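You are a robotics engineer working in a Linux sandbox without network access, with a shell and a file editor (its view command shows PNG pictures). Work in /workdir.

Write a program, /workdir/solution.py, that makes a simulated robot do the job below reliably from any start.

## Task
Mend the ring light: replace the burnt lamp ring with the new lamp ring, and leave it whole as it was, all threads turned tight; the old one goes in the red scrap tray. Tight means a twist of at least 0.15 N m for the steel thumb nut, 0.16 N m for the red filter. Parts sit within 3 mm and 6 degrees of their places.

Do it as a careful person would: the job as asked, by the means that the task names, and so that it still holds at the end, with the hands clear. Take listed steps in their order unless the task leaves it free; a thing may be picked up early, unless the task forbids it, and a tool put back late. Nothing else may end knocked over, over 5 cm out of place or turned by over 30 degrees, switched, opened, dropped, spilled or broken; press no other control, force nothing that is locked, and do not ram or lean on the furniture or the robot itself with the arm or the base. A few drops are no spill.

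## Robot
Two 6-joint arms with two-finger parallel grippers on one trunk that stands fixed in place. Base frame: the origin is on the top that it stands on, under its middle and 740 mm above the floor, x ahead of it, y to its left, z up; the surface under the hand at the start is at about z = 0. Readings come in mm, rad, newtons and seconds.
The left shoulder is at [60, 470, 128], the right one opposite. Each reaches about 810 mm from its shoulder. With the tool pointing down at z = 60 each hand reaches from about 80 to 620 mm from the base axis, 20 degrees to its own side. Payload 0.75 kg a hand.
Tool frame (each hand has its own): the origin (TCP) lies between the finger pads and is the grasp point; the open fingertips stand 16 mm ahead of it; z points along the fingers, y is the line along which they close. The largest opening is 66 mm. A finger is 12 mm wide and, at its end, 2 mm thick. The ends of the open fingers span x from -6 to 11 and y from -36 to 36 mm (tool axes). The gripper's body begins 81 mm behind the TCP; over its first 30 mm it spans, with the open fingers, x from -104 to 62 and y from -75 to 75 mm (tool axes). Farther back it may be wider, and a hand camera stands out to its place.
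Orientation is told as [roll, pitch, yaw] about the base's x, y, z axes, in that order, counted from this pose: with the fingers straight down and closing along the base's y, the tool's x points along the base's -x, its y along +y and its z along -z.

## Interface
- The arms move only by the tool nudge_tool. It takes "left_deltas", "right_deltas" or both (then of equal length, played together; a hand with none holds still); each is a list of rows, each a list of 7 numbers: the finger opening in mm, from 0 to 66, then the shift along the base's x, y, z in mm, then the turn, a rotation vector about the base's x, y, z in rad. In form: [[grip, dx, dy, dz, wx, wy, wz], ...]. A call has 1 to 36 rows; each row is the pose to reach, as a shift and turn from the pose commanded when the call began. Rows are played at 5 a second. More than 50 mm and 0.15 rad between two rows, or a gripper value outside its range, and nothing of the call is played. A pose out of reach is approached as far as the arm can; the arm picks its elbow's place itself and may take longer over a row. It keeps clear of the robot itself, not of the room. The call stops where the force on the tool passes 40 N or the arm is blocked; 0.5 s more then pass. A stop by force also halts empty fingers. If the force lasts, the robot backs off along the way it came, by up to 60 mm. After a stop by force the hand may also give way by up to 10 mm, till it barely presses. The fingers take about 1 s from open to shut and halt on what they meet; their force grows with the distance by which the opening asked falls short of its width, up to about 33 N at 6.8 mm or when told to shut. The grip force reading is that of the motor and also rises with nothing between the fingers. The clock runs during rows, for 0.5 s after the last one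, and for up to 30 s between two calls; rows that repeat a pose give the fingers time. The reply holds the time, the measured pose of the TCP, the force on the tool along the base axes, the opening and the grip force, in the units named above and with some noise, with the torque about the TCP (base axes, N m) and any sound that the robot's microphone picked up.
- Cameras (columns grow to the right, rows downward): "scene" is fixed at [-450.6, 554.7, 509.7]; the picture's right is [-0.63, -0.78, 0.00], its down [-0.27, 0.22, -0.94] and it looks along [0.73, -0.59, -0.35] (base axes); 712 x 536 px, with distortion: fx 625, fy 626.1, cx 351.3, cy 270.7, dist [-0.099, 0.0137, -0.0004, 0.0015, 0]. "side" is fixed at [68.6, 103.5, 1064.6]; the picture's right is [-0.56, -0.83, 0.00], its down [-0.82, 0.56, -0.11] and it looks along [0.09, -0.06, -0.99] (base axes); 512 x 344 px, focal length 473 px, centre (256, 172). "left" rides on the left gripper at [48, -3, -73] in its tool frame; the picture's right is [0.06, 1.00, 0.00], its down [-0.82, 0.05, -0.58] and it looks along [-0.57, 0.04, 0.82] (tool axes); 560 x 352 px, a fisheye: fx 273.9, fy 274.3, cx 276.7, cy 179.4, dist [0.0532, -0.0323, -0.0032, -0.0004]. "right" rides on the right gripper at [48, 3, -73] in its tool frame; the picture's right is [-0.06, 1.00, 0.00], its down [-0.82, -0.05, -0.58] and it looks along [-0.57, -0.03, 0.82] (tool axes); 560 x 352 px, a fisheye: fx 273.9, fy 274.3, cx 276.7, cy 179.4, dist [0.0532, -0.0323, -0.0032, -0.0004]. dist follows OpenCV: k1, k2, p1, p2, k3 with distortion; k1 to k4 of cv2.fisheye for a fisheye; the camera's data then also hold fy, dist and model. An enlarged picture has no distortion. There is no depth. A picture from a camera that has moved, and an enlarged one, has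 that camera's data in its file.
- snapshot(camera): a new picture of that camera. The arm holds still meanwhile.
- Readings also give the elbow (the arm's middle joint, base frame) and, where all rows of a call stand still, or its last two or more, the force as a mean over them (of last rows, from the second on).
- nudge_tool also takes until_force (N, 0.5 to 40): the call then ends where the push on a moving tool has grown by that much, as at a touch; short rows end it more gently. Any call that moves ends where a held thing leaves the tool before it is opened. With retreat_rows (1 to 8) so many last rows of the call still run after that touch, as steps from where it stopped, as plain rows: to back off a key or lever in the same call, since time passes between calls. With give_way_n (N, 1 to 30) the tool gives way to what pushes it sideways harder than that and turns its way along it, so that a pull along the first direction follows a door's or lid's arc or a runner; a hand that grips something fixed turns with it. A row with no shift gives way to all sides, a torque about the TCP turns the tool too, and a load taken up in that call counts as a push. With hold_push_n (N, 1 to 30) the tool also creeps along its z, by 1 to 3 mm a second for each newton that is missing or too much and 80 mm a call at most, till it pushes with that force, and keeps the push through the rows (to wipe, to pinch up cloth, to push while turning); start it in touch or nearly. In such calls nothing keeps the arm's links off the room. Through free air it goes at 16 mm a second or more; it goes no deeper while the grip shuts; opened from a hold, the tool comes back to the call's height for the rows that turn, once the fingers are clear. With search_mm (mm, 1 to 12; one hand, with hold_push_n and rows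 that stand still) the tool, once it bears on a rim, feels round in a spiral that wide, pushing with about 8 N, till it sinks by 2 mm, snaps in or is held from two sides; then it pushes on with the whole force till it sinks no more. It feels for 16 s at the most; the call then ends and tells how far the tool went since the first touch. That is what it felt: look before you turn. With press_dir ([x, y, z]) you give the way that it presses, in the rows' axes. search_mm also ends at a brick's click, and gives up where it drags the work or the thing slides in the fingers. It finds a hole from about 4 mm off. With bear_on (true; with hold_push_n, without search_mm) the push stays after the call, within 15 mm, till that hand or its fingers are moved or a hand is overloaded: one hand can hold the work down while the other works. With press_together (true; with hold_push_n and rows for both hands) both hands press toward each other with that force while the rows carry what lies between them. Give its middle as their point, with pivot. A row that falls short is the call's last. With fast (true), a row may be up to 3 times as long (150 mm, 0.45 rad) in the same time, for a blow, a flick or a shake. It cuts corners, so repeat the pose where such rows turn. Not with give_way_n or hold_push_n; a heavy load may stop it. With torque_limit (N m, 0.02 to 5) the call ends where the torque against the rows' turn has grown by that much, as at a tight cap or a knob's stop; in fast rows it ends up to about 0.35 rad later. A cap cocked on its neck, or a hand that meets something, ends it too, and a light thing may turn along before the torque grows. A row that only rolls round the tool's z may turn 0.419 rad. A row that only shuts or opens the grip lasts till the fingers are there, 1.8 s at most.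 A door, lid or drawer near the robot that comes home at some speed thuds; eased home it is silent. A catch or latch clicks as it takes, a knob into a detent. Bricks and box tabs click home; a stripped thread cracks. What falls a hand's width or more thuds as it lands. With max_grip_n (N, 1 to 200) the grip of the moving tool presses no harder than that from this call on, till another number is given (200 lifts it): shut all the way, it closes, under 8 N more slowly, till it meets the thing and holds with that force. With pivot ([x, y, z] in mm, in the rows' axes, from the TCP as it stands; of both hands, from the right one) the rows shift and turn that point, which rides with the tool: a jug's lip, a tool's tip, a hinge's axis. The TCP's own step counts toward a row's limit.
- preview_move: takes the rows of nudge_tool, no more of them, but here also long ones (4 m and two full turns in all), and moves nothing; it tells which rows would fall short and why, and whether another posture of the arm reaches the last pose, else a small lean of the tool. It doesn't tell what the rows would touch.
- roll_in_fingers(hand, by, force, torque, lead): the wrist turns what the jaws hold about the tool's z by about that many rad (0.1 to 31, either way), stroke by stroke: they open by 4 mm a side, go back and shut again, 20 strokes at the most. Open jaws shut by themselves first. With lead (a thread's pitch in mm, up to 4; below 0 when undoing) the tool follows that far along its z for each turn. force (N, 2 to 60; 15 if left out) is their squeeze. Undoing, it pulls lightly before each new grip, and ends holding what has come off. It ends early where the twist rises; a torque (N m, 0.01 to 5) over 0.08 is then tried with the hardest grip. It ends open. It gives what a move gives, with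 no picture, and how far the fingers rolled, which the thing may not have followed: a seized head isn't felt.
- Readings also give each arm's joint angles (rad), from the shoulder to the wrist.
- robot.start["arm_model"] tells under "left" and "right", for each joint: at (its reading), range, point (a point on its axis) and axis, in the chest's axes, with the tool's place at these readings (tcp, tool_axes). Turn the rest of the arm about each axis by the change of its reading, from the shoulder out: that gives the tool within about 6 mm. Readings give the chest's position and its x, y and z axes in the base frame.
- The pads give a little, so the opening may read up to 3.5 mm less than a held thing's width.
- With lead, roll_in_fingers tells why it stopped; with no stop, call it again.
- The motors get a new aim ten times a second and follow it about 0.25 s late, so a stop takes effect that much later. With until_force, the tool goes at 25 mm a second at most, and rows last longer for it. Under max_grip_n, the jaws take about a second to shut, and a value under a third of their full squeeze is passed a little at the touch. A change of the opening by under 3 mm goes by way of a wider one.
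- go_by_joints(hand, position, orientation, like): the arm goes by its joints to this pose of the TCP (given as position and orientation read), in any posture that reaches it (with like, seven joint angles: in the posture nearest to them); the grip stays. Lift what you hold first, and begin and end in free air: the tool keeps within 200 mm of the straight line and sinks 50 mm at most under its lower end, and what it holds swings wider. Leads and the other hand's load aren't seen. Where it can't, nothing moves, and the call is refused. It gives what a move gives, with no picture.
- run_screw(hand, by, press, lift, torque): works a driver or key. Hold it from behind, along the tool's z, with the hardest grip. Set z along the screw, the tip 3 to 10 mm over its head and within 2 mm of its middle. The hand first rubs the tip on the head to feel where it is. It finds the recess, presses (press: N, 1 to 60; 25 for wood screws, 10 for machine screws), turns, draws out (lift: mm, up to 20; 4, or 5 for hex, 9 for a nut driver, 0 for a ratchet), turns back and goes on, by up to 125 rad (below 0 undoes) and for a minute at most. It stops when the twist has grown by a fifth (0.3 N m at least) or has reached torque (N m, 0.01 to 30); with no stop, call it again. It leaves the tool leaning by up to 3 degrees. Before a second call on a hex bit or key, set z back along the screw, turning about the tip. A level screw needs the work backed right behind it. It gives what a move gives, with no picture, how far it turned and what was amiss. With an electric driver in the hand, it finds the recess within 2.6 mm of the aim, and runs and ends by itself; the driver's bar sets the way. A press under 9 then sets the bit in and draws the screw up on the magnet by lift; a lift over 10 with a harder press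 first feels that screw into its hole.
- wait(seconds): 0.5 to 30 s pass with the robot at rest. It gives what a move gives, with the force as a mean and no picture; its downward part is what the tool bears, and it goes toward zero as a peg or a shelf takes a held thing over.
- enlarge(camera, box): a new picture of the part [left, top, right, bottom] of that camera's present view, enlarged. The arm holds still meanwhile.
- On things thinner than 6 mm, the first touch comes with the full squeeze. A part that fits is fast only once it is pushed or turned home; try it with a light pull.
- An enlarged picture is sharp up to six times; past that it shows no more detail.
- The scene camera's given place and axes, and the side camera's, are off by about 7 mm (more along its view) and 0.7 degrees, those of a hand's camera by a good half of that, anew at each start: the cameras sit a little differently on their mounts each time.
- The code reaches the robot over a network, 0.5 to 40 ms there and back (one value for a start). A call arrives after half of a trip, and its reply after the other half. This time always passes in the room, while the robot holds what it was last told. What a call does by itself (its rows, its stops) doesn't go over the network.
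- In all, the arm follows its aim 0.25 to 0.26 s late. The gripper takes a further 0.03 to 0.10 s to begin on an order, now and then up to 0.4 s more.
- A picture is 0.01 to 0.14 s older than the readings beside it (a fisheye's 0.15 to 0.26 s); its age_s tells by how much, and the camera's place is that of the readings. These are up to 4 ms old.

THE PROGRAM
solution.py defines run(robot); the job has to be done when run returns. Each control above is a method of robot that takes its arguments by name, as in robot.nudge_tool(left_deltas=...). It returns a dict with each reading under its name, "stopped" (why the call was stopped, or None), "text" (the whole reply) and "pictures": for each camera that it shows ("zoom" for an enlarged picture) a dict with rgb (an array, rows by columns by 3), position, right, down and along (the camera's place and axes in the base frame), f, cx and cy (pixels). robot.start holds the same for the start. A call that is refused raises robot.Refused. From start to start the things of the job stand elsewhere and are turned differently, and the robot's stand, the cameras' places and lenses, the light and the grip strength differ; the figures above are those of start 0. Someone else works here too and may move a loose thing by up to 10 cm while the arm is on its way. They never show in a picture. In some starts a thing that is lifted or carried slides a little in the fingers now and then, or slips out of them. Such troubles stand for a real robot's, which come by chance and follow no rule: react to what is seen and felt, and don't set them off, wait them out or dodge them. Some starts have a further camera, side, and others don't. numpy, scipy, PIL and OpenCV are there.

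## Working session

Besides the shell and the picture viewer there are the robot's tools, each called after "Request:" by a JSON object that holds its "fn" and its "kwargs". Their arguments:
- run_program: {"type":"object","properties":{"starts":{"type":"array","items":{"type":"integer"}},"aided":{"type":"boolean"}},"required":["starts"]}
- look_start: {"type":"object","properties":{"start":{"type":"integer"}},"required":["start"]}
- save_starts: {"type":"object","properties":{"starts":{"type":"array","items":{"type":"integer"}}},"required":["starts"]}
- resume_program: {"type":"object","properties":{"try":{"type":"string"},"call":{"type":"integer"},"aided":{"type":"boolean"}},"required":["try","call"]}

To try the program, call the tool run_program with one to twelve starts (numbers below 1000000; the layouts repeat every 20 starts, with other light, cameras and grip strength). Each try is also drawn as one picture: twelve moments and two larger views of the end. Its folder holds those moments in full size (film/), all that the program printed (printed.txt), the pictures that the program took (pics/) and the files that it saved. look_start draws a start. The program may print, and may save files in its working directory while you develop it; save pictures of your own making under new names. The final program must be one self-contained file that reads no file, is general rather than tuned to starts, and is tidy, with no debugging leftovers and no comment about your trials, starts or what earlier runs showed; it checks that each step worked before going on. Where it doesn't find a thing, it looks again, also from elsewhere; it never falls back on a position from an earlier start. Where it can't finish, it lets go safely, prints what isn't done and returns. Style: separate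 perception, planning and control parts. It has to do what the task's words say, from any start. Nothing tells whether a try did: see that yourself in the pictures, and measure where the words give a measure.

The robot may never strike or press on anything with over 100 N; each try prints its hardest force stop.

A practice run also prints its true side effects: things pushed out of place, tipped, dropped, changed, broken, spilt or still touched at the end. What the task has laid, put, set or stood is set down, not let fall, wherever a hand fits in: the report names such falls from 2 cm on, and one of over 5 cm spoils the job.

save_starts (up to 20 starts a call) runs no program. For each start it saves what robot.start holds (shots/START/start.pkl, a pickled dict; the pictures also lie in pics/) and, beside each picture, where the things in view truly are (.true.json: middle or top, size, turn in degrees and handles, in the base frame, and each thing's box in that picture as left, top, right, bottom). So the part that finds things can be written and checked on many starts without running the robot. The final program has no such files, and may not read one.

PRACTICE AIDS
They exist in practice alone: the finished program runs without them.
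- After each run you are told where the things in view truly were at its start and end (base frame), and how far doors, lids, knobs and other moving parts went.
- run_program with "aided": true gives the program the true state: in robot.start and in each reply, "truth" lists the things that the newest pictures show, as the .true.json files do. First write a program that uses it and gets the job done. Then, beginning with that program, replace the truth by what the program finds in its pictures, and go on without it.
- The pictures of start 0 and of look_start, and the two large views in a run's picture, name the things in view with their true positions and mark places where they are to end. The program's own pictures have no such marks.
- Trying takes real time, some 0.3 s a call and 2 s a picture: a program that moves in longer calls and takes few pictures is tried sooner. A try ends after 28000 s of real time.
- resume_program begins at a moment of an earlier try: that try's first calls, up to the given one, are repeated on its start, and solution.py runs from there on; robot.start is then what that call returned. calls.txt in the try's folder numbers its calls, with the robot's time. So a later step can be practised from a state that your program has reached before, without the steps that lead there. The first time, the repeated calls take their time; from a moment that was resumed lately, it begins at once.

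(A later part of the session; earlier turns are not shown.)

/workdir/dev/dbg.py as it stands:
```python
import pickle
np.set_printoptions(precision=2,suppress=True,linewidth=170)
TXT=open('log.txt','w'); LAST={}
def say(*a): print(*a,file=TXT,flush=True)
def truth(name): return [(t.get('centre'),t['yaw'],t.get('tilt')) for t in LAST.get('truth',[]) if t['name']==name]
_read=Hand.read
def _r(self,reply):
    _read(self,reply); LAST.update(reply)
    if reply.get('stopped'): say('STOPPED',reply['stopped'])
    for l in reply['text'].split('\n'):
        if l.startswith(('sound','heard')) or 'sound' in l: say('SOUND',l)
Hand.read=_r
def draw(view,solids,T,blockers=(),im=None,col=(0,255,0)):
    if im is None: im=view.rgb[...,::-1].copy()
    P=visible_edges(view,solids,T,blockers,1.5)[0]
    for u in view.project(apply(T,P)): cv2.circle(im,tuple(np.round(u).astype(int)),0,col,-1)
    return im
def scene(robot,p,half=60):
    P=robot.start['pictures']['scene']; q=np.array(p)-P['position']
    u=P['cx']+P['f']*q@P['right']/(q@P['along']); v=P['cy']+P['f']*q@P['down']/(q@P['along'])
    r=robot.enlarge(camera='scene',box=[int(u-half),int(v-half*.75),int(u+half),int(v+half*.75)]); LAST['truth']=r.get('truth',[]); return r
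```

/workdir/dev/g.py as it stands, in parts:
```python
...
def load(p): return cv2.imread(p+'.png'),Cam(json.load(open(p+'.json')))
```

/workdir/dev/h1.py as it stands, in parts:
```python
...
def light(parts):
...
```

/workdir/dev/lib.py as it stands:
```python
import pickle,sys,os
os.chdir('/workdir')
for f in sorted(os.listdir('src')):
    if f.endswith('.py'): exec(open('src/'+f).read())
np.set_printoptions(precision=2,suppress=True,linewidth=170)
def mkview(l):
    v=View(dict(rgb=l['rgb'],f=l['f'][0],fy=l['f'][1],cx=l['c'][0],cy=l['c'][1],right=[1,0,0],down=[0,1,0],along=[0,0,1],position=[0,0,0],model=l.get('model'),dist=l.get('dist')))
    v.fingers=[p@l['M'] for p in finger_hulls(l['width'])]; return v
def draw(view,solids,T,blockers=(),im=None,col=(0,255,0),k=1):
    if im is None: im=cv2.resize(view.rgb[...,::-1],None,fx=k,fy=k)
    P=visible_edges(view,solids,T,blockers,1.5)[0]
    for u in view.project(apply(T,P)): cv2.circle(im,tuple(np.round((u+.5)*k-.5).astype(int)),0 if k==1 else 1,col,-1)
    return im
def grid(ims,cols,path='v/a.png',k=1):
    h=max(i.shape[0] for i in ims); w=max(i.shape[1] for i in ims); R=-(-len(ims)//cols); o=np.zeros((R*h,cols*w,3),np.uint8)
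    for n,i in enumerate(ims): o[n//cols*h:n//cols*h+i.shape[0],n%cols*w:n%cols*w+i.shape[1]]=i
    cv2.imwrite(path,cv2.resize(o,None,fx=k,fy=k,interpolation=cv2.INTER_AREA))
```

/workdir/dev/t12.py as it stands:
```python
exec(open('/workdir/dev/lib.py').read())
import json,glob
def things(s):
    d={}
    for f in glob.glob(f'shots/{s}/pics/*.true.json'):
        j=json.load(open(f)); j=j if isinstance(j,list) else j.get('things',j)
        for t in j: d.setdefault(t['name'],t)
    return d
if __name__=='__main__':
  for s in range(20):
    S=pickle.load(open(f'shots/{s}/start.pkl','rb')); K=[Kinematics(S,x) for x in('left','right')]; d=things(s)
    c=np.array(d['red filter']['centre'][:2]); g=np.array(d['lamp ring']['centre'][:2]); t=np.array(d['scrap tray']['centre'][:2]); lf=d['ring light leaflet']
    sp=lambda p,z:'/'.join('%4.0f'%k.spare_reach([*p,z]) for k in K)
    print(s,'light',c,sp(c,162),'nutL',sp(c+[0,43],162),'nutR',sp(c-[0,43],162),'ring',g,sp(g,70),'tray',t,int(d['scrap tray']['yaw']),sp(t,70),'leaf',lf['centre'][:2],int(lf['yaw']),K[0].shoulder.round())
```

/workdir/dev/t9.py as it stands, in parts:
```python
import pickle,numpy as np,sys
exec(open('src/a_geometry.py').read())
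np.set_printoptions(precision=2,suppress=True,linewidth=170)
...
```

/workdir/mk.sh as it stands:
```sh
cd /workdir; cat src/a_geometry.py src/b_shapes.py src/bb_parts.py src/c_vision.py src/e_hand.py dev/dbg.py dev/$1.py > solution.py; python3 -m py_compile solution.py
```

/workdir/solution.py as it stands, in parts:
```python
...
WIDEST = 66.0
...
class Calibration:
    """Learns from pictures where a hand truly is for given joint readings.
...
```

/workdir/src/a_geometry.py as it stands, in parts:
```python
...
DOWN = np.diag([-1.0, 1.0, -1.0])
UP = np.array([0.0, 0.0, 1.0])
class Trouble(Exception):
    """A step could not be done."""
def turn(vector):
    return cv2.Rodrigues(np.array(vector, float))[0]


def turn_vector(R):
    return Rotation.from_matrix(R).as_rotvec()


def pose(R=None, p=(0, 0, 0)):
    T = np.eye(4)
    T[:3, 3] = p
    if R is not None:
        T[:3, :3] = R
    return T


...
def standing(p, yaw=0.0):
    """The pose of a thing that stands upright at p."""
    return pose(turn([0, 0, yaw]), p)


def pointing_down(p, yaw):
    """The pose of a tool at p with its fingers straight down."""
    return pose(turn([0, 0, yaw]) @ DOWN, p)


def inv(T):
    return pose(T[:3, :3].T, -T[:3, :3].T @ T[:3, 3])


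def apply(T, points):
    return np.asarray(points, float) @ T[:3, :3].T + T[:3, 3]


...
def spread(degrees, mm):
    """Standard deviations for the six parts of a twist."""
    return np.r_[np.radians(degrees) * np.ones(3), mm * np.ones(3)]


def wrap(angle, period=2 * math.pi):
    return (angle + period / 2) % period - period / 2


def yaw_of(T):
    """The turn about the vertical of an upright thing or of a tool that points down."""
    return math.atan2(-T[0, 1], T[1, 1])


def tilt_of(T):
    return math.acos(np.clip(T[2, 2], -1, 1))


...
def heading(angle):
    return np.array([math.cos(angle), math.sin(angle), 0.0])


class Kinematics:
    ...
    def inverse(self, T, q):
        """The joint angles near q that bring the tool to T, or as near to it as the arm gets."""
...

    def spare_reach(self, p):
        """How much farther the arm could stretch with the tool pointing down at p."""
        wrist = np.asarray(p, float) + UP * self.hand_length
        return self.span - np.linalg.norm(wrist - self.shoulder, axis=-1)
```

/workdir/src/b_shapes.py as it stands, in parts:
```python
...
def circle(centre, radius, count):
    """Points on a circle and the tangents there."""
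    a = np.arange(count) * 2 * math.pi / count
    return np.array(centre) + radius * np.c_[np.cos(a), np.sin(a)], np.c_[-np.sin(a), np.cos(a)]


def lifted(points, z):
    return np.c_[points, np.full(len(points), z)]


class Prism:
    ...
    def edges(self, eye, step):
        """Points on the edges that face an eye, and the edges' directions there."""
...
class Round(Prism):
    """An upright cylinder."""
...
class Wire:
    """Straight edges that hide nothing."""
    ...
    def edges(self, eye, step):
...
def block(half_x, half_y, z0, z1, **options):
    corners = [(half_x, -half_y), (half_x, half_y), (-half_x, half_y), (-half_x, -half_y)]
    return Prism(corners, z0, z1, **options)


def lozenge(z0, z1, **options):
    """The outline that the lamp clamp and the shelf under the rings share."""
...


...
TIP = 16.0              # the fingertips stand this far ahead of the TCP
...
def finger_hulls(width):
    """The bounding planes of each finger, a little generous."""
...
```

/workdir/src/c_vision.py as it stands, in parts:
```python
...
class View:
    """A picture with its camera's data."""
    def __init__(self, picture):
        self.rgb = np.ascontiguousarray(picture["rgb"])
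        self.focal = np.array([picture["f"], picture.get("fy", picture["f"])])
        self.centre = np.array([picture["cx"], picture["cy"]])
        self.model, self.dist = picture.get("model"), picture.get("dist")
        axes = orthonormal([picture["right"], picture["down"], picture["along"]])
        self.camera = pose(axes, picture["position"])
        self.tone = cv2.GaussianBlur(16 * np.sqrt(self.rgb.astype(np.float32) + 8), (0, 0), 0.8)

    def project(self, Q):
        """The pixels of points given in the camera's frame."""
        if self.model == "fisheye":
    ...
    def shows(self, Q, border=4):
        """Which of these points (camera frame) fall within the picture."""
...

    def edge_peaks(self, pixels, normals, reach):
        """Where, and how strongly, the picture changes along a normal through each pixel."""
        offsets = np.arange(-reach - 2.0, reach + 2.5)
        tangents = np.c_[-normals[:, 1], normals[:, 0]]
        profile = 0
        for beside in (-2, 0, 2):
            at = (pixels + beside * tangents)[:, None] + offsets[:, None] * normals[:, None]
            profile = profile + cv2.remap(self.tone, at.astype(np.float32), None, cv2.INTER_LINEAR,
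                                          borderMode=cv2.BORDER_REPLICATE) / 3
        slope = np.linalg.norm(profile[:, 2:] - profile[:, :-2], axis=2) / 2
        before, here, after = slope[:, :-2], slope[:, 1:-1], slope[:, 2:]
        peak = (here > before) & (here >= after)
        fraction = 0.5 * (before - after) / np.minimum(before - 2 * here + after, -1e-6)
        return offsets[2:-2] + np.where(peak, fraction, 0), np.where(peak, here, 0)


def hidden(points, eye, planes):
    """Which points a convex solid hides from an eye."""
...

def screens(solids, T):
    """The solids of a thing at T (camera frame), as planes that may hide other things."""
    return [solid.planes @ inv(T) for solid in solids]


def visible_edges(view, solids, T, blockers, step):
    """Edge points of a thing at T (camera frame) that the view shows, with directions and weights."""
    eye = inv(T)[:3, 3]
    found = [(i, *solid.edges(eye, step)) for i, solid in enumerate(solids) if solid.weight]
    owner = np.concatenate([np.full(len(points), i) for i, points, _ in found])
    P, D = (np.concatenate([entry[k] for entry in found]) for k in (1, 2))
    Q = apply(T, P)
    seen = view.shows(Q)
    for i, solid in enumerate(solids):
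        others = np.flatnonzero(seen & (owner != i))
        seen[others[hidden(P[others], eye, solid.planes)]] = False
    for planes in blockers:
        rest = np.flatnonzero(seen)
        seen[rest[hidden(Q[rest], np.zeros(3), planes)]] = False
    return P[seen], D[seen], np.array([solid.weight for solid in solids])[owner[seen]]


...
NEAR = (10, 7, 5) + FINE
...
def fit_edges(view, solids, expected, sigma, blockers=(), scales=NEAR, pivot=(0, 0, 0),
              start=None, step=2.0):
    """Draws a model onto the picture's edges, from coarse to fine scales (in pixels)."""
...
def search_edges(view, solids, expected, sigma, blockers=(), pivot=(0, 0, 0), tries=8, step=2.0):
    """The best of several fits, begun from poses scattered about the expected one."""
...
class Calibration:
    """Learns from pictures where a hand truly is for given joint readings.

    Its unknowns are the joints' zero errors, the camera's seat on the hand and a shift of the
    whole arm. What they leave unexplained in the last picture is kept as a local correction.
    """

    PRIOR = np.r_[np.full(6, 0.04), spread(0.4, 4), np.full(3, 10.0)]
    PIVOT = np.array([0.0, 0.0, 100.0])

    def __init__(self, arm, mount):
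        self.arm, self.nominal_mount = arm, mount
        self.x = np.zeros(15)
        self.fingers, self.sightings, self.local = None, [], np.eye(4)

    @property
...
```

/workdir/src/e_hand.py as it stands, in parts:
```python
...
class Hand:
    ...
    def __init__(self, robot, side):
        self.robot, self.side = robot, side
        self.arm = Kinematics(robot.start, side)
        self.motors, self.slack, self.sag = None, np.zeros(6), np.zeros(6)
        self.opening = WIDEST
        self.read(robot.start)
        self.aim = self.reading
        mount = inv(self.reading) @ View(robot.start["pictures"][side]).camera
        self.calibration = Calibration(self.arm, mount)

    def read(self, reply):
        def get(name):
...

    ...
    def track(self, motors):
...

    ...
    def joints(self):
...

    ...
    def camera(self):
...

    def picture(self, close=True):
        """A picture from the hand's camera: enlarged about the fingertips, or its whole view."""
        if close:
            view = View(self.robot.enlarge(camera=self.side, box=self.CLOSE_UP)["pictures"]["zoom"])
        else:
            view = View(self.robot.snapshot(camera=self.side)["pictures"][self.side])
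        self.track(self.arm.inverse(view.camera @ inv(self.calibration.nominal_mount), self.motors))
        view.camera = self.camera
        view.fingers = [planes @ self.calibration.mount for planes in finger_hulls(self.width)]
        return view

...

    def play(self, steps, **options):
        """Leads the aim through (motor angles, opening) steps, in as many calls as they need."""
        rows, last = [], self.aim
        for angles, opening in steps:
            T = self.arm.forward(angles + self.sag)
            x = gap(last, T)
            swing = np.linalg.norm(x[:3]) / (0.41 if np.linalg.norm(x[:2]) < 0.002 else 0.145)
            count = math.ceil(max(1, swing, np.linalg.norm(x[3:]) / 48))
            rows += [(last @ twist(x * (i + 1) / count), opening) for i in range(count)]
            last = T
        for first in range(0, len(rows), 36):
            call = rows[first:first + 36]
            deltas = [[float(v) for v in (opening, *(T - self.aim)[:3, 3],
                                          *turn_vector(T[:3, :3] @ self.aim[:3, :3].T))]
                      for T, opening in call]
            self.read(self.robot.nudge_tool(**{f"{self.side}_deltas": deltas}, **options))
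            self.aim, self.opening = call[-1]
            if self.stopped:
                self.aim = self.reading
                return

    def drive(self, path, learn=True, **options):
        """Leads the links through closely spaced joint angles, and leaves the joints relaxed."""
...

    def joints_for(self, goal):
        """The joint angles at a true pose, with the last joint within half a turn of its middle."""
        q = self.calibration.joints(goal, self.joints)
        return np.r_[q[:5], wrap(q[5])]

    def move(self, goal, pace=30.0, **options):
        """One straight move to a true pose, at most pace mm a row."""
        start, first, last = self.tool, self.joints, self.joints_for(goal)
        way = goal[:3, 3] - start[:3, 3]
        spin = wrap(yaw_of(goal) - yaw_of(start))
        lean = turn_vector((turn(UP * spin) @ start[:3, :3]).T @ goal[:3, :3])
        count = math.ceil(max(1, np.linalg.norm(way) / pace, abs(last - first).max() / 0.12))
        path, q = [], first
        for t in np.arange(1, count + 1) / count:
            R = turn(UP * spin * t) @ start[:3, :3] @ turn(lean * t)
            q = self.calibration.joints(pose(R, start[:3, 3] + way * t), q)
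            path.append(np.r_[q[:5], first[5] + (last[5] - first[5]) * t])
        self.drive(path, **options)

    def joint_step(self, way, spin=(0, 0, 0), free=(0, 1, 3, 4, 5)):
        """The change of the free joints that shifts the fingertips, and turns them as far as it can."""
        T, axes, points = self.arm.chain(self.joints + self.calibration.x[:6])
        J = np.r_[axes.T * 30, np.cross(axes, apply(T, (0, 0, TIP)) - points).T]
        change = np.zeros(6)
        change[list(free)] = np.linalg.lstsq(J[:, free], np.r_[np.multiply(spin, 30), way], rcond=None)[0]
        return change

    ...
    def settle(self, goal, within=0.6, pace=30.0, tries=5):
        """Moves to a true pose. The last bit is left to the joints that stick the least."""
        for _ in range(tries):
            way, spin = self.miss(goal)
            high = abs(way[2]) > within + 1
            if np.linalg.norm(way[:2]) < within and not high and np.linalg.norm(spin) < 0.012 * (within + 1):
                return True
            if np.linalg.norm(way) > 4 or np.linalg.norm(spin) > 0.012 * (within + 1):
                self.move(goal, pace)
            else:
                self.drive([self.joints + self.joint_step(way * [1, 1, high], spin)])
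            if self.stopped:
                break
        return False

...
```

View /workdir/v/a.png

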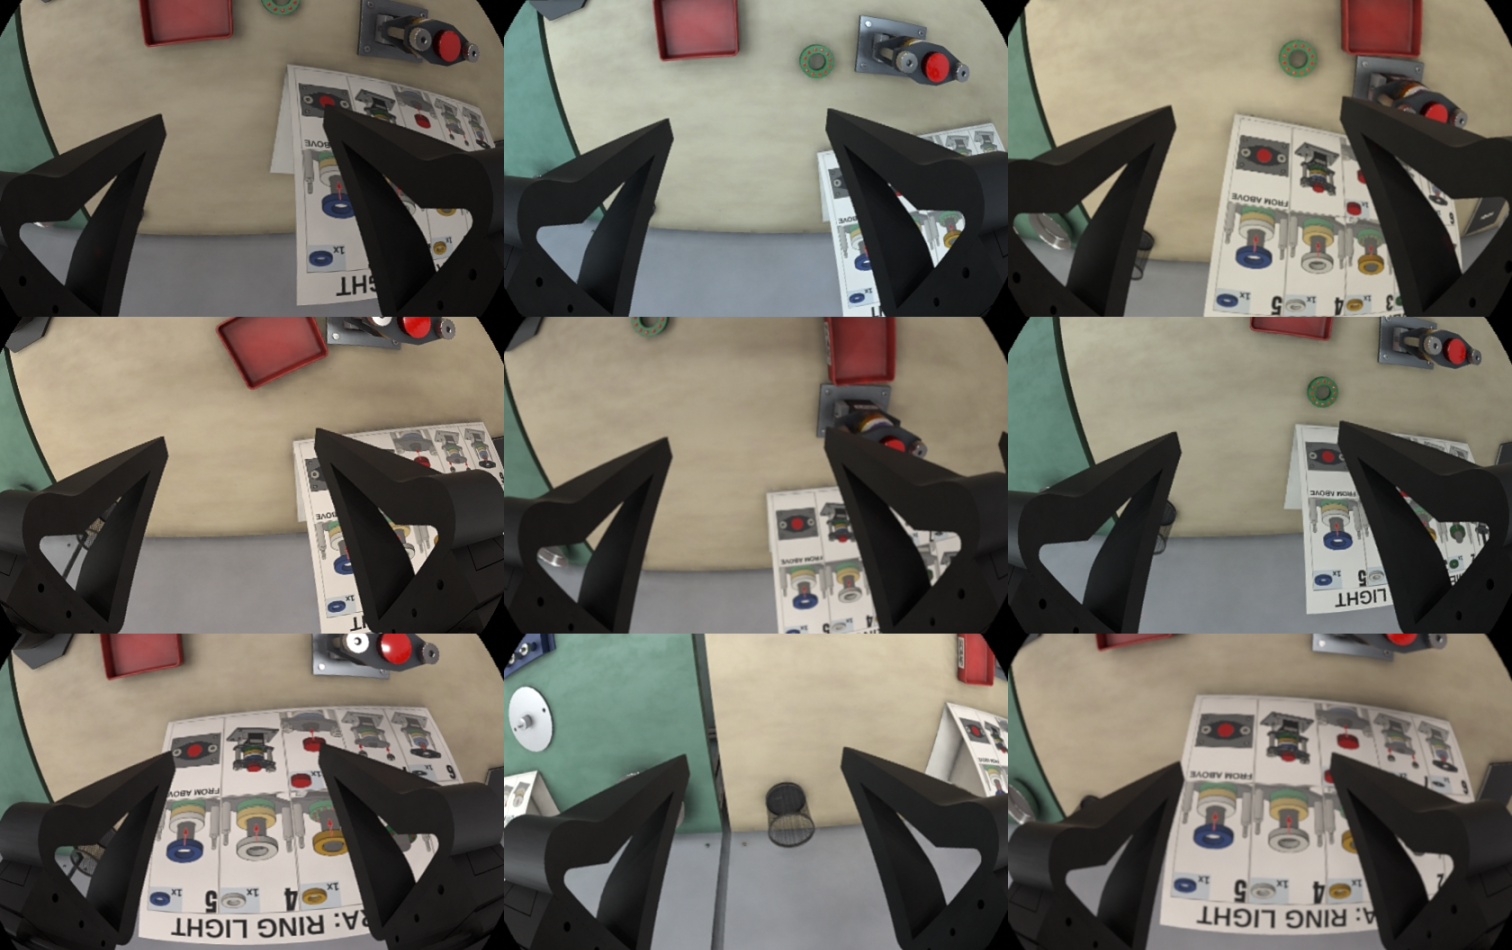

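View /workdir/v/b.png

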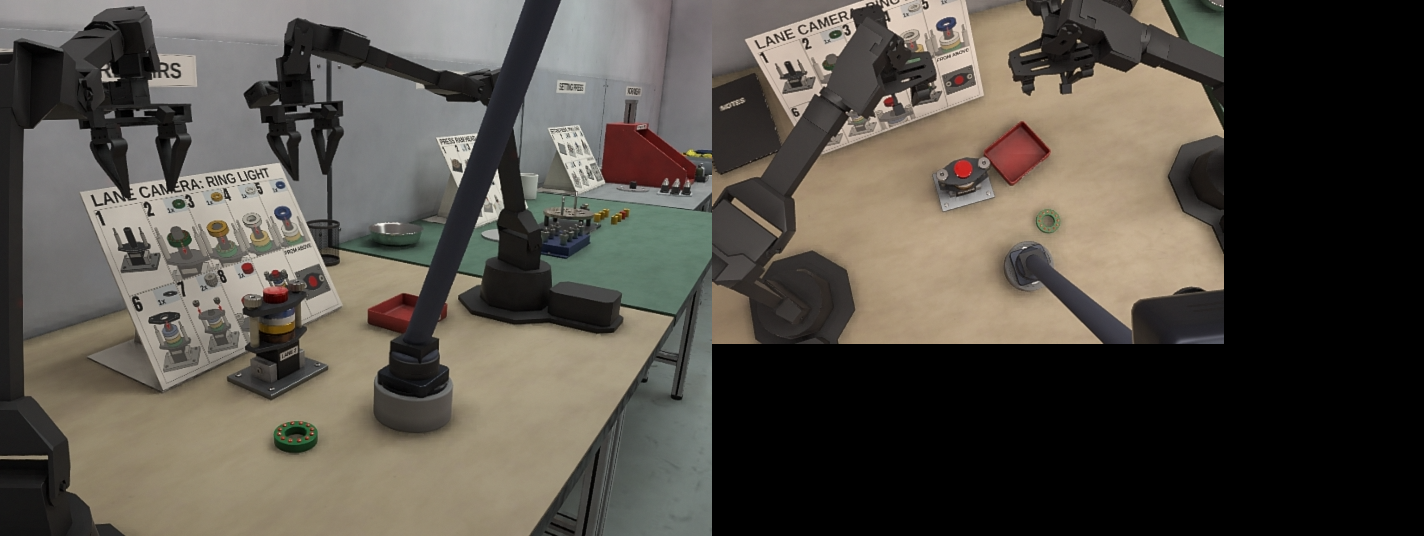

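```bash
cd /workdir; cat > src/bb_parts.py <<'EOF'
def gripper_sections(opening):
    """Points that fill the gripper's cross-sections, each with its height above the fingertips."""
    def patch(x0, x1, y0, y1):
        xs, ys = (np.linspace(a, b, 2 + int((b - a) / 8)) for a, b in ((x0, x1), (y0, y1)))
        return [(x, side * y) for x in xs for y in ys for side in (1, -1)]

    sections = [(low, patch(-2.5 - 0.36 * high, 9 + 0.27 * high, opening / 2, opening / 2 + min(2 + 0.43 * high, 30)))
                for low, high in ((0, 14), (14, 30), (30, 60), (60, 97))]
    sections.append((95, patch(-37, 37, 0, 77) + patch(30, 64, 0, 30) + patch(-104, -30, 0, 50)))
    sections.append((125, patch(-104, 80, 0, 77)))
    return [(low, np.array(points)) for low, points in sections]


# The robot's own mast, in the base frame.
MAST = [Round(58, 0, 115), Round(34, 0, 500)]

# The ring light, with its origin on the table under the barrel and its posts along y.
POST_Y = 43.0
BARREL_TOP = 126.0
STUD_TOP = 130.0
FRAME = [block(44.3, 59.4, 0, 8), block(22.1, 22.1, 7, 57, weight=0.5, foot=False),
         block(19.7, 35.6, 7, 34.6, weight=0.5, foot=False), lozenge(57, 62),
         Round(12.3, 62, 124.3, weight=0.7, foot=False)]
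FRAME += [Round(5.9, 62, 109, (0, y), foot=False) for y in (-POST_Y, POST_Y)]
FRAME += [Round(2.9, 109, 128, (0, y), foot=False) for y in (-POST_Y, POST_Y)]
FRAME += [Round(4.15, 7, 8.5, (x, y), foot=False) for x in (-33.1, 33.1) for y in (-48.1, 48.1)]

# The scrap tray, with its long sides along y.
TRAY_INSIDE = (45.0, 55.0)
TRAY_FLOOR = 4.0


@dataclass(eq=False)
class Thing:
    """A part of the light, or the tray. Its origin is the middle of its underside."""

    name: str
    kind: str               # "ring", "clamp", "nut", "filter" or "tray"
    colour: str
    width: float            # along its x, between the faces that the fingers hold
    height: float
    hold: float = 0.0       # the height of the fingertips above its underside when it is held
    seat: tuple = None      # its place in the light's frame
    bore: float = 0.0       # the radius of the hole in its top
    place: np.ndarray = None    # its pose while it lies loose

    @property
    def threaded(self):
        return self.kind in ("nut", "filter")

    @property
    def round(self):
        return self.kind in ("ring", "nut", "filter")

    def solids(self, x=0.0, y=0.0, z=0.0, foot=True):
        top = z + self.height
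        if self.kind == "clamp":
            return [lozenge(z, top, bores=[(0, 0, self.bore), (0, POST_Y, 4.4), (0, -POST_Y, 4.4)])]
        if self.kind == "tray":
            a, b = TRAY_INSIDE
            rim = [[(s * a, -b, top), (s * a, b, top)] for s in (1, -1)]
            rim += [[(-a, s * b, top), (a, s * b, top)] for s in (1, -1)]
            return [block(a + 4.5, b + 4.5, z, top), Wire(rim)]
        bottom = z + (5.2 if self.kind == "nut" else 0)
        return [Round(self.width / 2, bottom, top, (x, y), self.bore, foot=foot or self.kind == "nut")]

    def grasp(self):
        """Its pose in the frame of a tool that holds it well."""
        off_axis = 0.7 if self.threaded else 3.0
        return pose(DOWN @ turn(UP * math.pi / 2), (off_axis, 0, TIP + self.hold))


def list_parts():
    """The light's parts from the bottom up."""
    return [Thing("burnt lamp ring", "ring", "brown", 51.4, 12, 4, (0, 0, 62), 13.4),
            Thing("reflector ring", "ring", "gold", 51.4, 12, 3.5, (0, 0, 76), 15.3),
            Thing("diffuser ring", "ring", "white", 51.4, 10, 3, (0, 0, 88), 13.4),
            Thing("polariser ring", "ring", "blue", 51.4, 10, 3, (0, 0, 98), 13.4),
            Thing("lamp clamp", "clamp", "black", 52, 8, 2.5, (0, 0, 109), 13.8),
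            Thing("left thumb nut", "nut", "steel", 22.8, 15.8, 7, (0, POST_Y, 117), 4.0),
            Thing("right thumb nut", "nut", "steel", 22.8, 15.8, 7, (0, -POST_Y, 117), 4.0),
            Thing("red filter", "filter", "red", 34.7, 14.1, 4.5, (0, 0, 117))]


def light_solids(mounted):
    return FRAME + [s for part in mounted for s in part.solids(*part.seat, foot=False)]


EOF
cat > src/d_find.py <<'EOF'
# Hue (degrees), saturation, and brightness against the table's, once the colour cast is taken out.
TABLE_COLOUR = np.array([170.0, 155.0, 128.0])
COLOURS = {"red": ((-25, 14), (0.3, 1), (0.25, 9)),
           "brown": ((5, 34), (0.33, 0.85), (0.08, 0.75)),
           "gold": ((32, 60), (0.52, 1), (0.5, 9)),
           "green": ((85, 175), (0.25, 1), (0.15, 9)),
           "blue": ((195, 255), (0.22, 1), (0.2, 9)),
           "white": ((-180, 360), (0, 0.15), (0.75, 9)),
           "black": ((-180, 360), (0, 0.4), (0, 0.85)),
           "steel": ((-180, 360), (0, 0.33), (0, 9))}


def table_colour(view):
    """The table's colour in a picture that shows little else below the camera."""
    height, width = view.rgb.shape[:2]
    return np.median(view.rgb[:height // 3, width // 5:-width // 5].reshape(-1, 3), axis=0)


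def colours_at(view, Q):
    """The colours of points (camera frame), as shares of the table's colour."""
    columns, rows = np.round(view.project(Q)).astype(int).T
    return view.smooth[rows, columns] / view.table


def colour_share(view, Q, colour):
    """The share of those points (camera frame) in view that have this colour."""
    Q = Q[view.sees(Q)]
    if len(Q) < 8:
        return 0.0
    rgb = np.float32(colours_at(view, Q) * TABLE_COLOUR / TABLE_COLOUR[0])
    hsv = cv2.cvtColor(rgb[None], cv2.COLOR_RGB2HSV)[0]
    hsv[:, 0] -= 360 * (hsv[:, 0] > 300)
    low, high = np.array(COLOURS[colour]).T
    return float(((hsv >= low) & (hsv <= high)).all(1).mean())


def looks_bare(view, Q):
    """Which of these points (camera frame) have the colour of the table, lit or in shadow."""
    shade = np.log(colours_at(view, Q) + 0.01)
    level = shade.mean(1)
    return (abs(shade - level[:, None]).max(1) < 0.055) & (level > -0.75) & (level < 0.4)


def face_points(thing):
    """Points spread over a thing's top face."""
    if thing.kind == "tray":
        return lifted(circle((0, 0), 25, 40)[0], TRAY_FLOOR)
    radii = np.interp([0.25, 0.5, 0.75], [0, 1], [thing.bore, thing.width / 2])
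    return lifted(np.concatenate([circle((0, 0), radius, 30)[0] for radius in radii]), thing.height)


class Overhead:
    """The edges in a view, redrawn from straight above and true to scale at one height."""

    def __init__(self, view, height):
        eye = view.camera[:3, 3]
        self.cell = max(0.7, (eye[2] - height) / view.focal[0])
        count = int(0.7 * (eye[2] - height) / self.cell)
        self.corner = eye[:2] - 2 * count * self.cell
        coarse = self.corner + (np.indices((count, count)).reshape(2, -1).T * 4 + 1.5) * self.cell
        Q = apply(inv(view.camera), lifted(coarse, height))
        size = (4 * count, 4 * count)
        pixels = cv2.resize(np.float32(view.project(Q)).reshape(count, count, 2), size)
        seen = cv2.resize(np.float32(view.sees(Q)).reshape(count, count), size) > 0.99
        picture = cv2.remap(view.tone, pixels, None, cv2.INTER_LINEAR, borderMode=cv2.BORDER_REPLICATE)
        gx, gy = (cv2.Sobel(picture, -1, *order, scale=1 / 8) for order in ((0, 1), (1, 0)))
        doubled = np.dstack([(gx * gx - gy * gy).sum(2), 2 * (gx * gy).sum(2)])
        energy = (gx * gx + gy * gy).sum(2)
        self.edges = cv2.GaussianBlur(doubled * (seen / (energy + 12))[..., None], (0, 0), 0.8)

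    def match(self, points, directions):
        """For each cell, how well an outline that is centred there agrees with the edges."""
        cells = np.round(points / self.cell).astype(int)
        half = abs(cells).max()
        angle = 2 * np.arctan2(directions[:, 0], -directions[:, 1])
        score = 0
        for channel, wave in enumerate((np.cos(angle), np.sin(angle))):
            kernel = np.zeros((2 * half + 1, 2 * half + 1), np.float32)
            np.add.at(kernel, tuple((cells + half).T), wave / len(wave))
            score = score + cv2.filter2D(self.edges[..., channel], -1, kernel, borderType=cv2.BORDER_CONSTANT)
        return score


def propose(view, thing, level, count=8):
    """Poses at which the outline of a thing that stands at this level might lie."""
    overhead = Overhead(view, level + thing.height)
    found = [solid.edges(UP * 1e5, 2 * overhead.cell) for solid in thing.solids()]
    points, directions = (np.concatenate(column) for column in zip(*found))
    on_top = points[:, 2] > thing.height - 0.01
    yaws = [0.0] if thing.round else np.arange(0, math.pi, math.pi / 36)
    scores = np.array([overhead.match(*(a[on_top] @ turn(UP * yaw).T[:, :2] for a in (points, directions)))
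                       for yaw in yaws])
    best = scores.max(0)
    peaks = np.argwhere((best > 0.15) & (best == ndimage.maximum_filter(best, int(12 / overhead.cell))))
    peaks = sorted(map(tuple, peaks), key=lambda peak: -best[peak])[:count]
    return [standing((*(overhead.corner + np.array(peak) * overhead.cell), level),
                     yaws[scores[:, peak[0], peak[1]].argmax()]) for peak in peaks]


def find_loose(view, thing, level=0.0, wanted=lambda p: True):
    """The pose of a thing that lies flat at this level and at a wanted place, or None."""
    best, best_score = None, 0.0
    for guess in propose(view, thing, level):
        expected = inv(view.camera) @ guess
        if not wanted(guess[:3, 3]) or colour_share(view, apply(expected, face_points(thing)), thing.colour) < 0.3:
            continue
        sigma = np.r_[0.012, 0.012, 0.01 if thing.round else 0.1, 4, 4, 1.5]
        fit = fit_edges(view, thing.solids(), expected, sigma, view.blockers, NEAR[2:],
                        (0, 0, thing.height), step=1.2)
        if fit.score > max(best_score, 0.42):
            found = view.camera @ fit.T
            best, best_score = standing((*found[:2, 3], level), yaw_of(found)), fit.score
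    return best


def find_light(view, parts):
    """The fit of the whole light under the red filter, or None if the view doesn't show it."""
    cap, solids = parts[-1], light_solids(parts)
    top = np.add(cap.seat, UP * cap.height)
    for guess in propose(view, cap, cap.seat[2], count=20):
        if colour_share(view, apply(inv(view.camera) @ guess, face_points(cap)), cap.colour) < 0.4:
            continue
        guesses = [inv(view.camera) @ guess @ standing(np.negative(cap.seat), yaw)
                   for yaw in np.arange(-0.5, 0.5, 1 / 8) * math.pi]
        fits = [fit_edges(view, solids, T, spread(5, 12), view.blockers, NEAR[:-2], top, step=4) for T in guesses]
        fit = search_edges(view, solids, max(fits, key=lambda f: f.score).T, spread(3, 5), view.blockers, top)
        if fit.score > 0.5 and tilt_of(view.camera @ fit.T) < 0.2:
            return fit
    return None


EOF
python3 - <<'EOF'
p='src/c_vision.py'; s=open(p).read()
s=s.replace("""        self.tone = cv2.GaussianBlur(16 * np.sqrt(self.rgb.astype(np.float32) + 8), (0, 0), 0.8)
""","""        self.tone = cv2.GaussianBlur(16 * np.sqrt(self.rgb.astype(np.float32) + 8), (0, 0), 0.8)
        self.smooth = cv2.GaussianBlur(self.rgb.astype(np.float32), (0, 0), 1.2)
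        self.blockers, self.table = [], None
""")
s=s.replace('''    def edge_peaks(self''','''    def sees(self, Q):
        """Which of these points (camera frame) are shown, and not hidden by the hand or its load."""
        return unhidden(Q, self.shows(Q), self.blockers)

    def edge_peaks(self''')
s=s.replace('''def screens(solids, T):''','''def unhidden(Q, seen, blockers):
    """Which of the seen points (camera frame) no blocker hides."""
    seen = seen.copy()
    for planes in blockers:
        rest = np.flatnonzero(seen)
        seen[rest[hidden(Q[rest], np.zeros(3), planes)]] = False
    return seen


def screens(solids, T):''')
s=s.replace('''    for planes in blockers:
        rest = np.flatnonzero(seen)
        seen[rest[hidden(Q[rest], np.zeros(3), planes)]] = False
    return P[seen]''','''    seen = unhidden(Q, seen, blockers)
    return P[seen]''')
s=s.replace("np.full(3, 10.0)]","20, 20, 5]")
open(p,'w').write(s)
EOF
cat > dev/t14.py <<'EOF'
exec(open('/workdir/dev/t12.py').read().split('if __name__')[0])
import time
parts=list_parts(); tray=Thing("tray","tray","red",100,28); new=Thing("new","ring","green",51.4,12,4,(0,0,62),13.4); ims=[]
for s in range(20):
    S=pickle.load(open(f'shots/{s}/start.pkl','rb')); d=things(s)
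    for side in('left','right'):
        v=View(S['pictures'][side]); R=Rotation.from_euler('xyz',S[side+'_orientation']).as_matrix()@DOWN; M=inv(pose(R,S[side+'_position']))@v.camera
        v.blockers=[p@M for p in finger_hulls(66)]; v.table=table_colour(v); t=time.time(); f=find_light(v,parts); t=time.time()-t
        c=np.array(d['red filter']['centre']); vis=v.sees(apply(inv(v.camera),[c]))[0]; o=''
        if f: W=v.camera@f.T; o='%.2f %s yaw %.0f tilt %.1f'%(f.score,apply(W,(0,0,124))-c,np.degrees(yaw_of(W)),np.degrees(tilt_of(W)))
        for th,n in((tray,'red scrap tray'),(new,'lamp ring')):
            g=find_loose(v,th); c=np.array(d[n].get('centre') or d[n].get('top')) if n in d else np.zeros(3); vv=v.sees(apply(inv(v.camera),[c]))[0]
            if vv or g is not None: o+=' | %s %s %s'%(th.name,vv,None if g is None else ((g[:3,3]-c)[:2].round(),round(np.degrees(yaw_of(g))-d[n]['yaw'])))
        print(s,side,vis,'%.1fs'%t,o)
EOF
python3 dev/t14.py
```

```text
0 left True 2.3s 0.80 [ 5.07 17.93 -5.65] yaw -2 tilt 3.1
0 right True 3.1s 0.66 [-12.38   9.12   6.37] yaw 2 tilt 0.9 | tray True (array([-5., 12.]), 91)
1 left True 2.0s 0.70 [-0.31 12.77  1.34] yaw 3 tilt 2.4 | tray False (array([ 7., 44.]), 94) | new True (array([ 5., 17.]), 85)
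1 right True 2.8s 0.66 [ 5.09 -6.3  -4.96] yaw -1 tilt 1.2 | tray False (array([-2., -7.]), 89)
2 left True 4.9s 0.71 [ 9.13 -5.97  6.87] yaw 4 tilt 3.7 | tray True (array([ 28., -14.]), 94)
2 right True 2.9s 0.69 [19.32 -3.67 -1.48] yaw -2 tilt 2.2 | tray True (array([19., -6.]), 88)
3 left True 2.5s 0.67 [ 9.56 -3.8  -2.59] yaw 2 tilt 2.1 | tray True (array([25., -4.]), 92)
3 right True 2.9s 0.72 [-4.59  9.16  9.17] yaw -1 tilt 2.8 | tray True (array([-17.,  17.]), 88)
4 left True 2.2s 0.69 [-2.48 -2.12  6.2 ] yaw 0 tilt 2.1 | new True (array([-7., -6.]), 112)
4 right True 2.8s 0.67 [-12.9    1.23   6.03] yaw 1 tilt 2.7 | tray True (array([-12.,  14.]), 92) | new True (array([-19.,   7.]), 112)
5 left True 2.2s 0.79 [ 7.3  -6.53  2.66] yaw 5 tilt 0.4 | new True (array([19., -3.]), -163)
5 right True 2.9s 0.70 [ 4.05 10.27  4.83] yaw -1 tilt 2.4 | tray True (array([-7., 18.]), 87) | new True (array([ 1., 13.]), -163)
6 left True 2.1s 0.75 [-3.9   7.21 -4.58] yaw 0 tilt 3.9
6 right False 2.7s 
7 left True 2.9s 0.65 [-11.21  -1.9   -3.52] yaw -0 tilt 2.1 | tray True (array([-11.,  -4.]), 89) | new True (array([-15.,  -5.]), 15)
7 right True 2.0s 0.57 [ 4.7  -2.28  0.75] yaw -1 tilt 2.8 | tray True (array([10., -1.]), 90) | new True (array([ 5., -3.]), 15)
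8 left True 2.6s 0.68 [-1.99  5.73  0.06] yaw -1 tilt 1.6 | tray True (array([-5., 19.]), 91) | new True (array([-3., 13.]), 133)
8 right False 4.6s 0.73 [-1.57 -3.62 -2.01] yaw 0 tilt 1.0 | tray True (array([-2., -1.]), 89)
9 left False 2.4s 0.67 [-15.94  -4.23   0.36] yaw -3 tilt 2.9 | tray True (array([-38.,   4.]), 88)
9 right False 14.0s  | tray True (array([9., 5.]), 93) | new False (array([ 7., -4.]), 73)
10 left False 3.3s  | tray True (array([-16.,  -3.]), 86)
10 right True 1.4s 0.67 [ -3.65 -10.14  -6.12] yaw 0 tilt 1.3 | tray True (array([-9., -9.]), 90)
11 left True 2.0s 0.66 [-3.31  0.26 -0.87] yaw -2 tilt 0.9 | tray True (array([-1.,  4.]), 88) | new False (array([-11.,  20.]), 46)
11 right False 11.8s  | tray True (array([ -8., -28.]), 90)
12 left False 6.6s  | new True (array([-9., -4.]), -87)
12 right True 2.0s 0.66 [-6.91  7.03  9.56] yaw 1 tilt 2.2 | tray True (array([-1., 15.]), 91) | new True (array([-3., 12.]), -87)
13 left False 0.3s 
13 right True 2.2s 0.68 [ 5.9  -3.82 -8.53] yaw -0 tilt 2.2 | new True (array([ 7., -7.]), 91)
14 left True 2.2s 0.71 [ 0.79 11.34 -4.67] yaw -1 tilt 2.6 | tray True (array([-4., 23.]), 90)
14 right True 3.1s 0.65 [-24.23   4.4   15.92] yaw 2 tilt 4.4 | tray True (array([-27.,  12.]), 92)
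15 left False 0.4s 
15 right True 2.1s 0.75 [  7.95   9.4  -12.31] yaw 1 tilt 2.6 | tray False (array([13., 22.]), 90)
16 left True 1.7s 0.74 [-9.21 -2.74  2.89] yaw 1 tilt 2.4 | tray True (array([-9.,  9.]), 91)
16 right True 1.8s 0.63 [-9.37  8.86  3.58] yaw 2 tilt 2.4 | tray True (array([-4., 12.]), 91)
17 left False 1.8s  | tray True (array([-12.,  28.]), 179)
17 right True 2.6s 0.70 [-7.58 10.42  7.96] yaw -0 tilt 4.0 | tray True (array([-18.,  13.]), 89)
18 left False 2.4s 
18 right False 3.5s 
19 left False 4.2s 
19 right False 0.3s 
```

```bash
cd /workdir; cat > src/dd_plan.py <<'EOF'
# ======================================================================================
# Planning
# ======================================================================================

TRAVEL = 170.0      # at this height of the TCP, a held part clears the light
HOVER = 62.0        # from this height of the TCP, a thing on the table is looked at


class Table:
    """What is known of the table top: where it is bare, and how high things stand on it."""

    CELL = 3.0
    CORNER = np.array([-180.0, -630.0])
    SHAPE = (300, 420)
    SLOPE = 1.5     # what is not known is taken to rise this steeply from where the bare table ends

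    def __init__(self):
        self.bare = np.zeros(self.SHAPE, bool)
        self.points = lifted(self.CORNER + np.indices(self.SHAPE).reshape(2, -1).T * self.CELL, 0)

    def update(self, view, light):
        """Takes in a view. Only a steep look, past the light, can show that a place is taken."""
        eye, bare = view.camera[:3, 3], self.bare.reshape(-1)
        slant = np.linalg.norm(self.points - eye * [1, 1, 0], axis=1) / eye[2]
        cells = np.flatnonzero(slant < 1.4)
        Q = apply(inv(view.camera), self.points[cells])
        seen = view.sees(Q)
        cells, Q = cells[seen], Q[seen]
        free = looks_bare(view, Q)
        steep = unhidden(Q, slant[cells] < 0.6, screens([block(35, 65, 0, 140)], inv(view.camera) @ light))
        bare[cells[free | steep]] = free[free | steep]

    def covered(self, solid, T, margin):
        """The cells under a solid that stands at T."""
        near = np.flatnonzero(abs(self.points - T[:3, 3]).max(1) < 110)
        walls = solid.planes[:-2]
        inside = (apply(inv(T), self.points[near])[:, :2] @ walls[:, :2].T + walls[:, 3] < margin).all(1)
        return np.unravel_index(near[inside], self.SHAPE)

    def heights(self, standing_solids, hollows):
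        """The height of each cell. Both arguments list (solid, pose); a hollow is cut down to its top."""
        known = np.zeros(self.SHAPE)
        for solid, T in standing_solids:
            if isinstance(solid, Prism):
                self.bare[self.covered(solid, T, 14)] = True
                cells = self.covered(solid, T, 1)
                known[cells] = np.maximum(known[cells], T[2, 3] + solid.z1)
        for solid, T in hollows:
            known[self.covered(solid, T, -1)] = solid.z1
        unknown = ndimage.binary_opening(~self.bare, np.ones((3, 3)), border_value=1)
        return np.maximum(known, ndimage.distance_transform_edt(unknown) * self.CELL * self.SLOPE)


class Room:
    """The free space above the table at one moment."""

    def __init__(self, heights):
        self.heights, self.distances = heights, {}

    def distance(self, points, z):
        """How far each point is, sideways, from anything that stands higher than z."""
        z = max(round(z), 1)
        if z not in self.distances:
            self.distances[z] = ndimage.distance_transform_edt(self.heights < z) * Table.CELL - Table.CELL / 2
        cells = np.round((points[..., :2] - Table.CORNER) / Table.CELL).astype(int)
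        cells = np.clip(cells, 0, np.array(Table.SHAPE) - 1)
        return self.distances[z][cells[..., 0], cells[..., 1]]

    def clearance(self, p, yaws, opening):
        """For each yaw, the free space round a gripper that points down with its TCP at p."""
        frames = np.array([pointing_down(p, yaw)[:2, :2].T for yaw in yaws])
        return np.min([self.distance(points @ frames + p[:2], p[2] - TIP + max(low - 2, 1)).min(1)
                       for low, points in gripper_sections(opening)], axis=0)


def plan_grasp(hand, room, thing, place, liked_yaw):
    """The tool's pose on a thing that stands at a place: with room round it, and near a liked yaw."""
    if not hand.reaches(place[:3, 3] + UP * HOVER):
        return None
    if thing.round:
        yaws = liked_yaw + np.radians(np.arange(-180, 180, 10))
    else:
        yaws = yaw_of(place) + np.array([-1, 1]) * math.pi / 2
    p = place[:3, 3] + UP * (TIP + thing.hold)
    clearance = room.clearance(p, yaws, min(WIDEST, thing.width + 14))
    fits = (abs(hand.last_joint(p, yaws)) < 2.8) & (clearance > 2)
    if not fits.any():
        return None
    merit = np.minimum(clearance, 25) - 2 * abs(wrap(yaws - liked_yaw))
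    yaw = yaws[np.where(fits, merit, -np.inf).argmax()]
    return standing(place[:3, 3], yaw + math.pi / 2) @ inv(thing.grasp())


def plan_parking(hands, room, part, light, liked_yaw, avoid=()):
    """A free place on the table near the light, at which all these hands can take hold of a part."""
    points = lifted(np.mgrid[60:480:10, -420:421:10].reshape(2, -1).T, 0)
    free = room.distance(points, 0) - (55 if part.kind == "clamp" else part.width / 2 + 15)
    spare = np.min([hand.spare_reach(points + UP * HOVER) for hand in hands], axis=0)
    inward = np.min([np.linalg.norm((points - hand.shoulder)[:, :2], axis=1) for hand in hands], axis=0)
    away = np.linalg.norm(points - light[:3, 3], axis=1)
    allowed = (free > 6) & (spare > 12) & (inward > 210) & (away > 115)
    for p in avoid:
        allowed &= np.linalg.norm(points - p, axis=1) > 60
    cost = abs(away - 160) + 6 * np.maximum(0, 25 - free) + 3 * np.maximum(0, 70 - spare)
    for i in [i for i in np.argsort(cost) if allowed[i]][:150]:
        place = standing(points[i], liked_yaw + math.pi / 2)
        if all(plan_grasp(hand, room, part, place, liked_yaw) is not None for hand in hands):
            return place
    raise Trouble(f"there is no free place for the {part.name}")


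def plan_route(hand, goal):
    """Poses that lead up to the travel height, across, and down to a goal, all within reach."""
    def rise(T):
        p = T[:3, 3]
        top = np.r_[p[:2], max(p[2], TRAVEL)]
        return [pose(T[:3, :3], np.r_[p[:2], max(p[2], min(TRAVEL, hand.ceiling(p)))]),
                pose(T[:3, :3], hand.drawn_in(top))]

    if np.linalg.norm((goal - hand.tool)[:2, 3]) < 12 and abs(wrap(yaw_of(goal) - yaw_of(hand.tool))) < 0.2:
        return [goal]
    return rise(pointing_down(hand.position, yaw_of(hand.tool))) + rise(goal)[::-1] + [goal]


def survey_poses(hand):
    """Poses from which a hand's camera overlooks its side of the table."""
    side = np.sign(hand.shoulder[1])
    views = ((200, 110, 290, -35), (290, 210, 320, 0), (100, 220, 320, 0), (270, 20, 290, 0), (190, 60, 290, -150))
    return [pointing_down((x, side * y, z), side * math.radians(yaw)) for x, y, z, yaw in views]


def sighting_poses(hand, target, heights):
    """Poses from which a hand's camera sees a target from three sides."""
    towards = target - hand.shoulder
    yaws = math.atan2(towards[1], towards[0]) + np.array([0, -0.8, 0.8])
    return [pointing_down(hand.drawn_in(np.r_[(target - 45 * heading(yaw))[:2], z], 25), yaw)
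            for yaw, z in zip(yaws, heights)]


EOF
python3 - <<'EOF'
p='src/e_hand.py'; s=open(p).read()
s=s.replace("""        self.opening = WIDEST
        self.read(robot.start)
        self.aim = self.reading
        mount = inv(self.reading) @ View(robot.start["pictures"][side]).camera
        self.calibration = Calibration(self.arm, mount)
""","""        self.opening, self.load, self.grip, self.table = WIDEST, None, None, None
        self.read(robot.start)
        mount = inv(self.reading) @ View(robot.start["pictures"][side]).camera
        self.calibration = Calibration(self.arm, mount)
        self.fix_aim()
""")
a=s.index("    def picture(self"); b=s.index("    def play(self")
s=s[:a]+'''    @property
    def shoulder(self):
        return self.arm.shoulder + self.calibration.x[12:]

    def spare_reach(self, p):
        """How much farther the arm could stretch with the tool pointing down at p."""
        return self.arm.span - np.linalg.norm(p + UP * self.arm.hand_length - self.shoulder, axis=-1)

    def reaches(self, p):
        return self.spare_reach(p) > 8 and np.linalg.norm((p - self.shoulder)[:2]) > 150

    def ceiling(self, p):
        """The greatest height that the TCP reaches above p."""
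        room = (self.arm.span - 4) ** 2 - np.sum((p - self.shoulder)[:2] ** 2)
        return self.shoulder[2] + math.sqrt(max(room, 0)) - self.arm.hand_length

    def drawn_in(self, p, spare=4):
        """The point at the height of p that is nearest to it and within reach."""
        out = (p - self.shoulder) * [1, 1, 0]
        limit = math.sqrt((self.arm.span - spare) ** 2 - (p[2] + self.arm.hand_length - self.shoulder[2]) ** 2)
        return p - out * max(0, 1 - limit / np.linalg.norm(out))

    def last_joint(self, p, yaws):
        """The last joint's angle with the tool pointing down at p, for each yaw."""
        return wrap(self.joints_for(pointing_down(p, 0))[5] - self.arm.clockwise[5] * np.asarray(yaws))

    def picture(self, close=True):
        """A picture from the hand's camera: enlarged about the fingertips, or its whole view."""
        if close:
            view = View(self.robot.enlarge(camera=self.side, box=self.CLOSE_UP)["pictures"]["zoom"])
        else:
            view = View(self.robot.snapshot(camera=self.side)["pictures"][self.side])
        self.track(self.arm.inverse(view.camera @ inv(self.calibration.nominal_mount), self.motors))
        if self.table is None and not close:
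            self.table = table_colour(view)
        view.camera, view.table, view.joints = self.camera, self.table, self.joints
        view.fingers = [planes @ self.calibration.mount for planes in finger_hulls(self.width)]
        view.blockers = list(view.fingers)
        if self.load:
            view.blockers += screens(self.load.solids(), inv(self.calibration.mount) @ self.grip)
        return view

    def fix_aim(self):
        """Makes the aim known, by sending the hand to where it is."""
        p, yaw = self.reading[:3, 3], yaw_of(self.reading)
        self.read(self.robot.go_by_joints(hand=self.side, position=p.tolist(), orientation=[0.0, 0.0, yaw]))
        self.aim = pointing_down(p, yaw)

'''+s[b:]
a=s.index("    def joints_for(self"); b=s.index("    def joint_step")
s=s[:a]+'''    def joints_for(self, goal):
        """The joint angles at a true pose, with the last joint within half a turn of its middle."""
        near = self.joints - self.arm.clockwise * wrap(yaw_of(goal) - yaw_of(self.tool))
        q = self.calibration.joints(goal, near)
        return np.r_[q[:5], wrap(q[5])]

    def move(self, *goals, pace=30.0, **options):
        """Straight moves through true poses, at most pace mm a row."""
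        start, first, path = self.tool, self.joints, []
        for goal in goals:
            last, way = self.joints_for(goal), goal[:3, 3] - start[:3, 3]
            if np.linalg.norm(way) < 1 and abs(last - first).max() < 0.02 and goal is not goals[-1]:
                continue
            spin = wrap(yaw_of(goal) - yaw_of(start))
            lean = turn_vector((turn(UP * spin) @ start[:3, :3]).T @ goal[:3, :3])
            count = math.ceil(max(1, np.linalg.norm(way) / pace, abs(last - first).max() / 0.12))
            q = first
            for t in np.arange(1, count + 1) / count:
                R = turn(UP * spin * t) @ start[:3, :3] @ turn(lean * t)
                q = self.calibration.joints(pose(R, start[:3, 3] + way * t), q)
                path.append(np.r_[q[:5], first[5] + (last[5] - first[5]) * t])
            start, first = goal, last
        self.drive(path, **options)

'''+s[b:]
s=s.replace("self.move(goal, pace)","self.move(goal, pace=pace)")
open(p,'w').write(s)
p='src/a_geometry.py'; s=open(p).read()
a=s.index("    def spare_reach")
s=s[:a].rstrip()+"\n\n\n"
open(p,'w').write(s)
EOF
cat > mk.sh <<'EOF'
cd /workdir; if [ -n "$1" ]; then cat src/*.py dev/dbg.py dev/$1.py > solution.py; else cat src/*.py > solution.py; fi; python3 -m py_compile solution.py
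EOF
echo $LANG; ls src/*.py
```

```text
C.UTF-8
src/a_geometry.py
src/b_shapes.py
src/bb_parts.py
src/c_vision.py
src/d_find.py
src/dd_plan.py
src/e_hand.py
```

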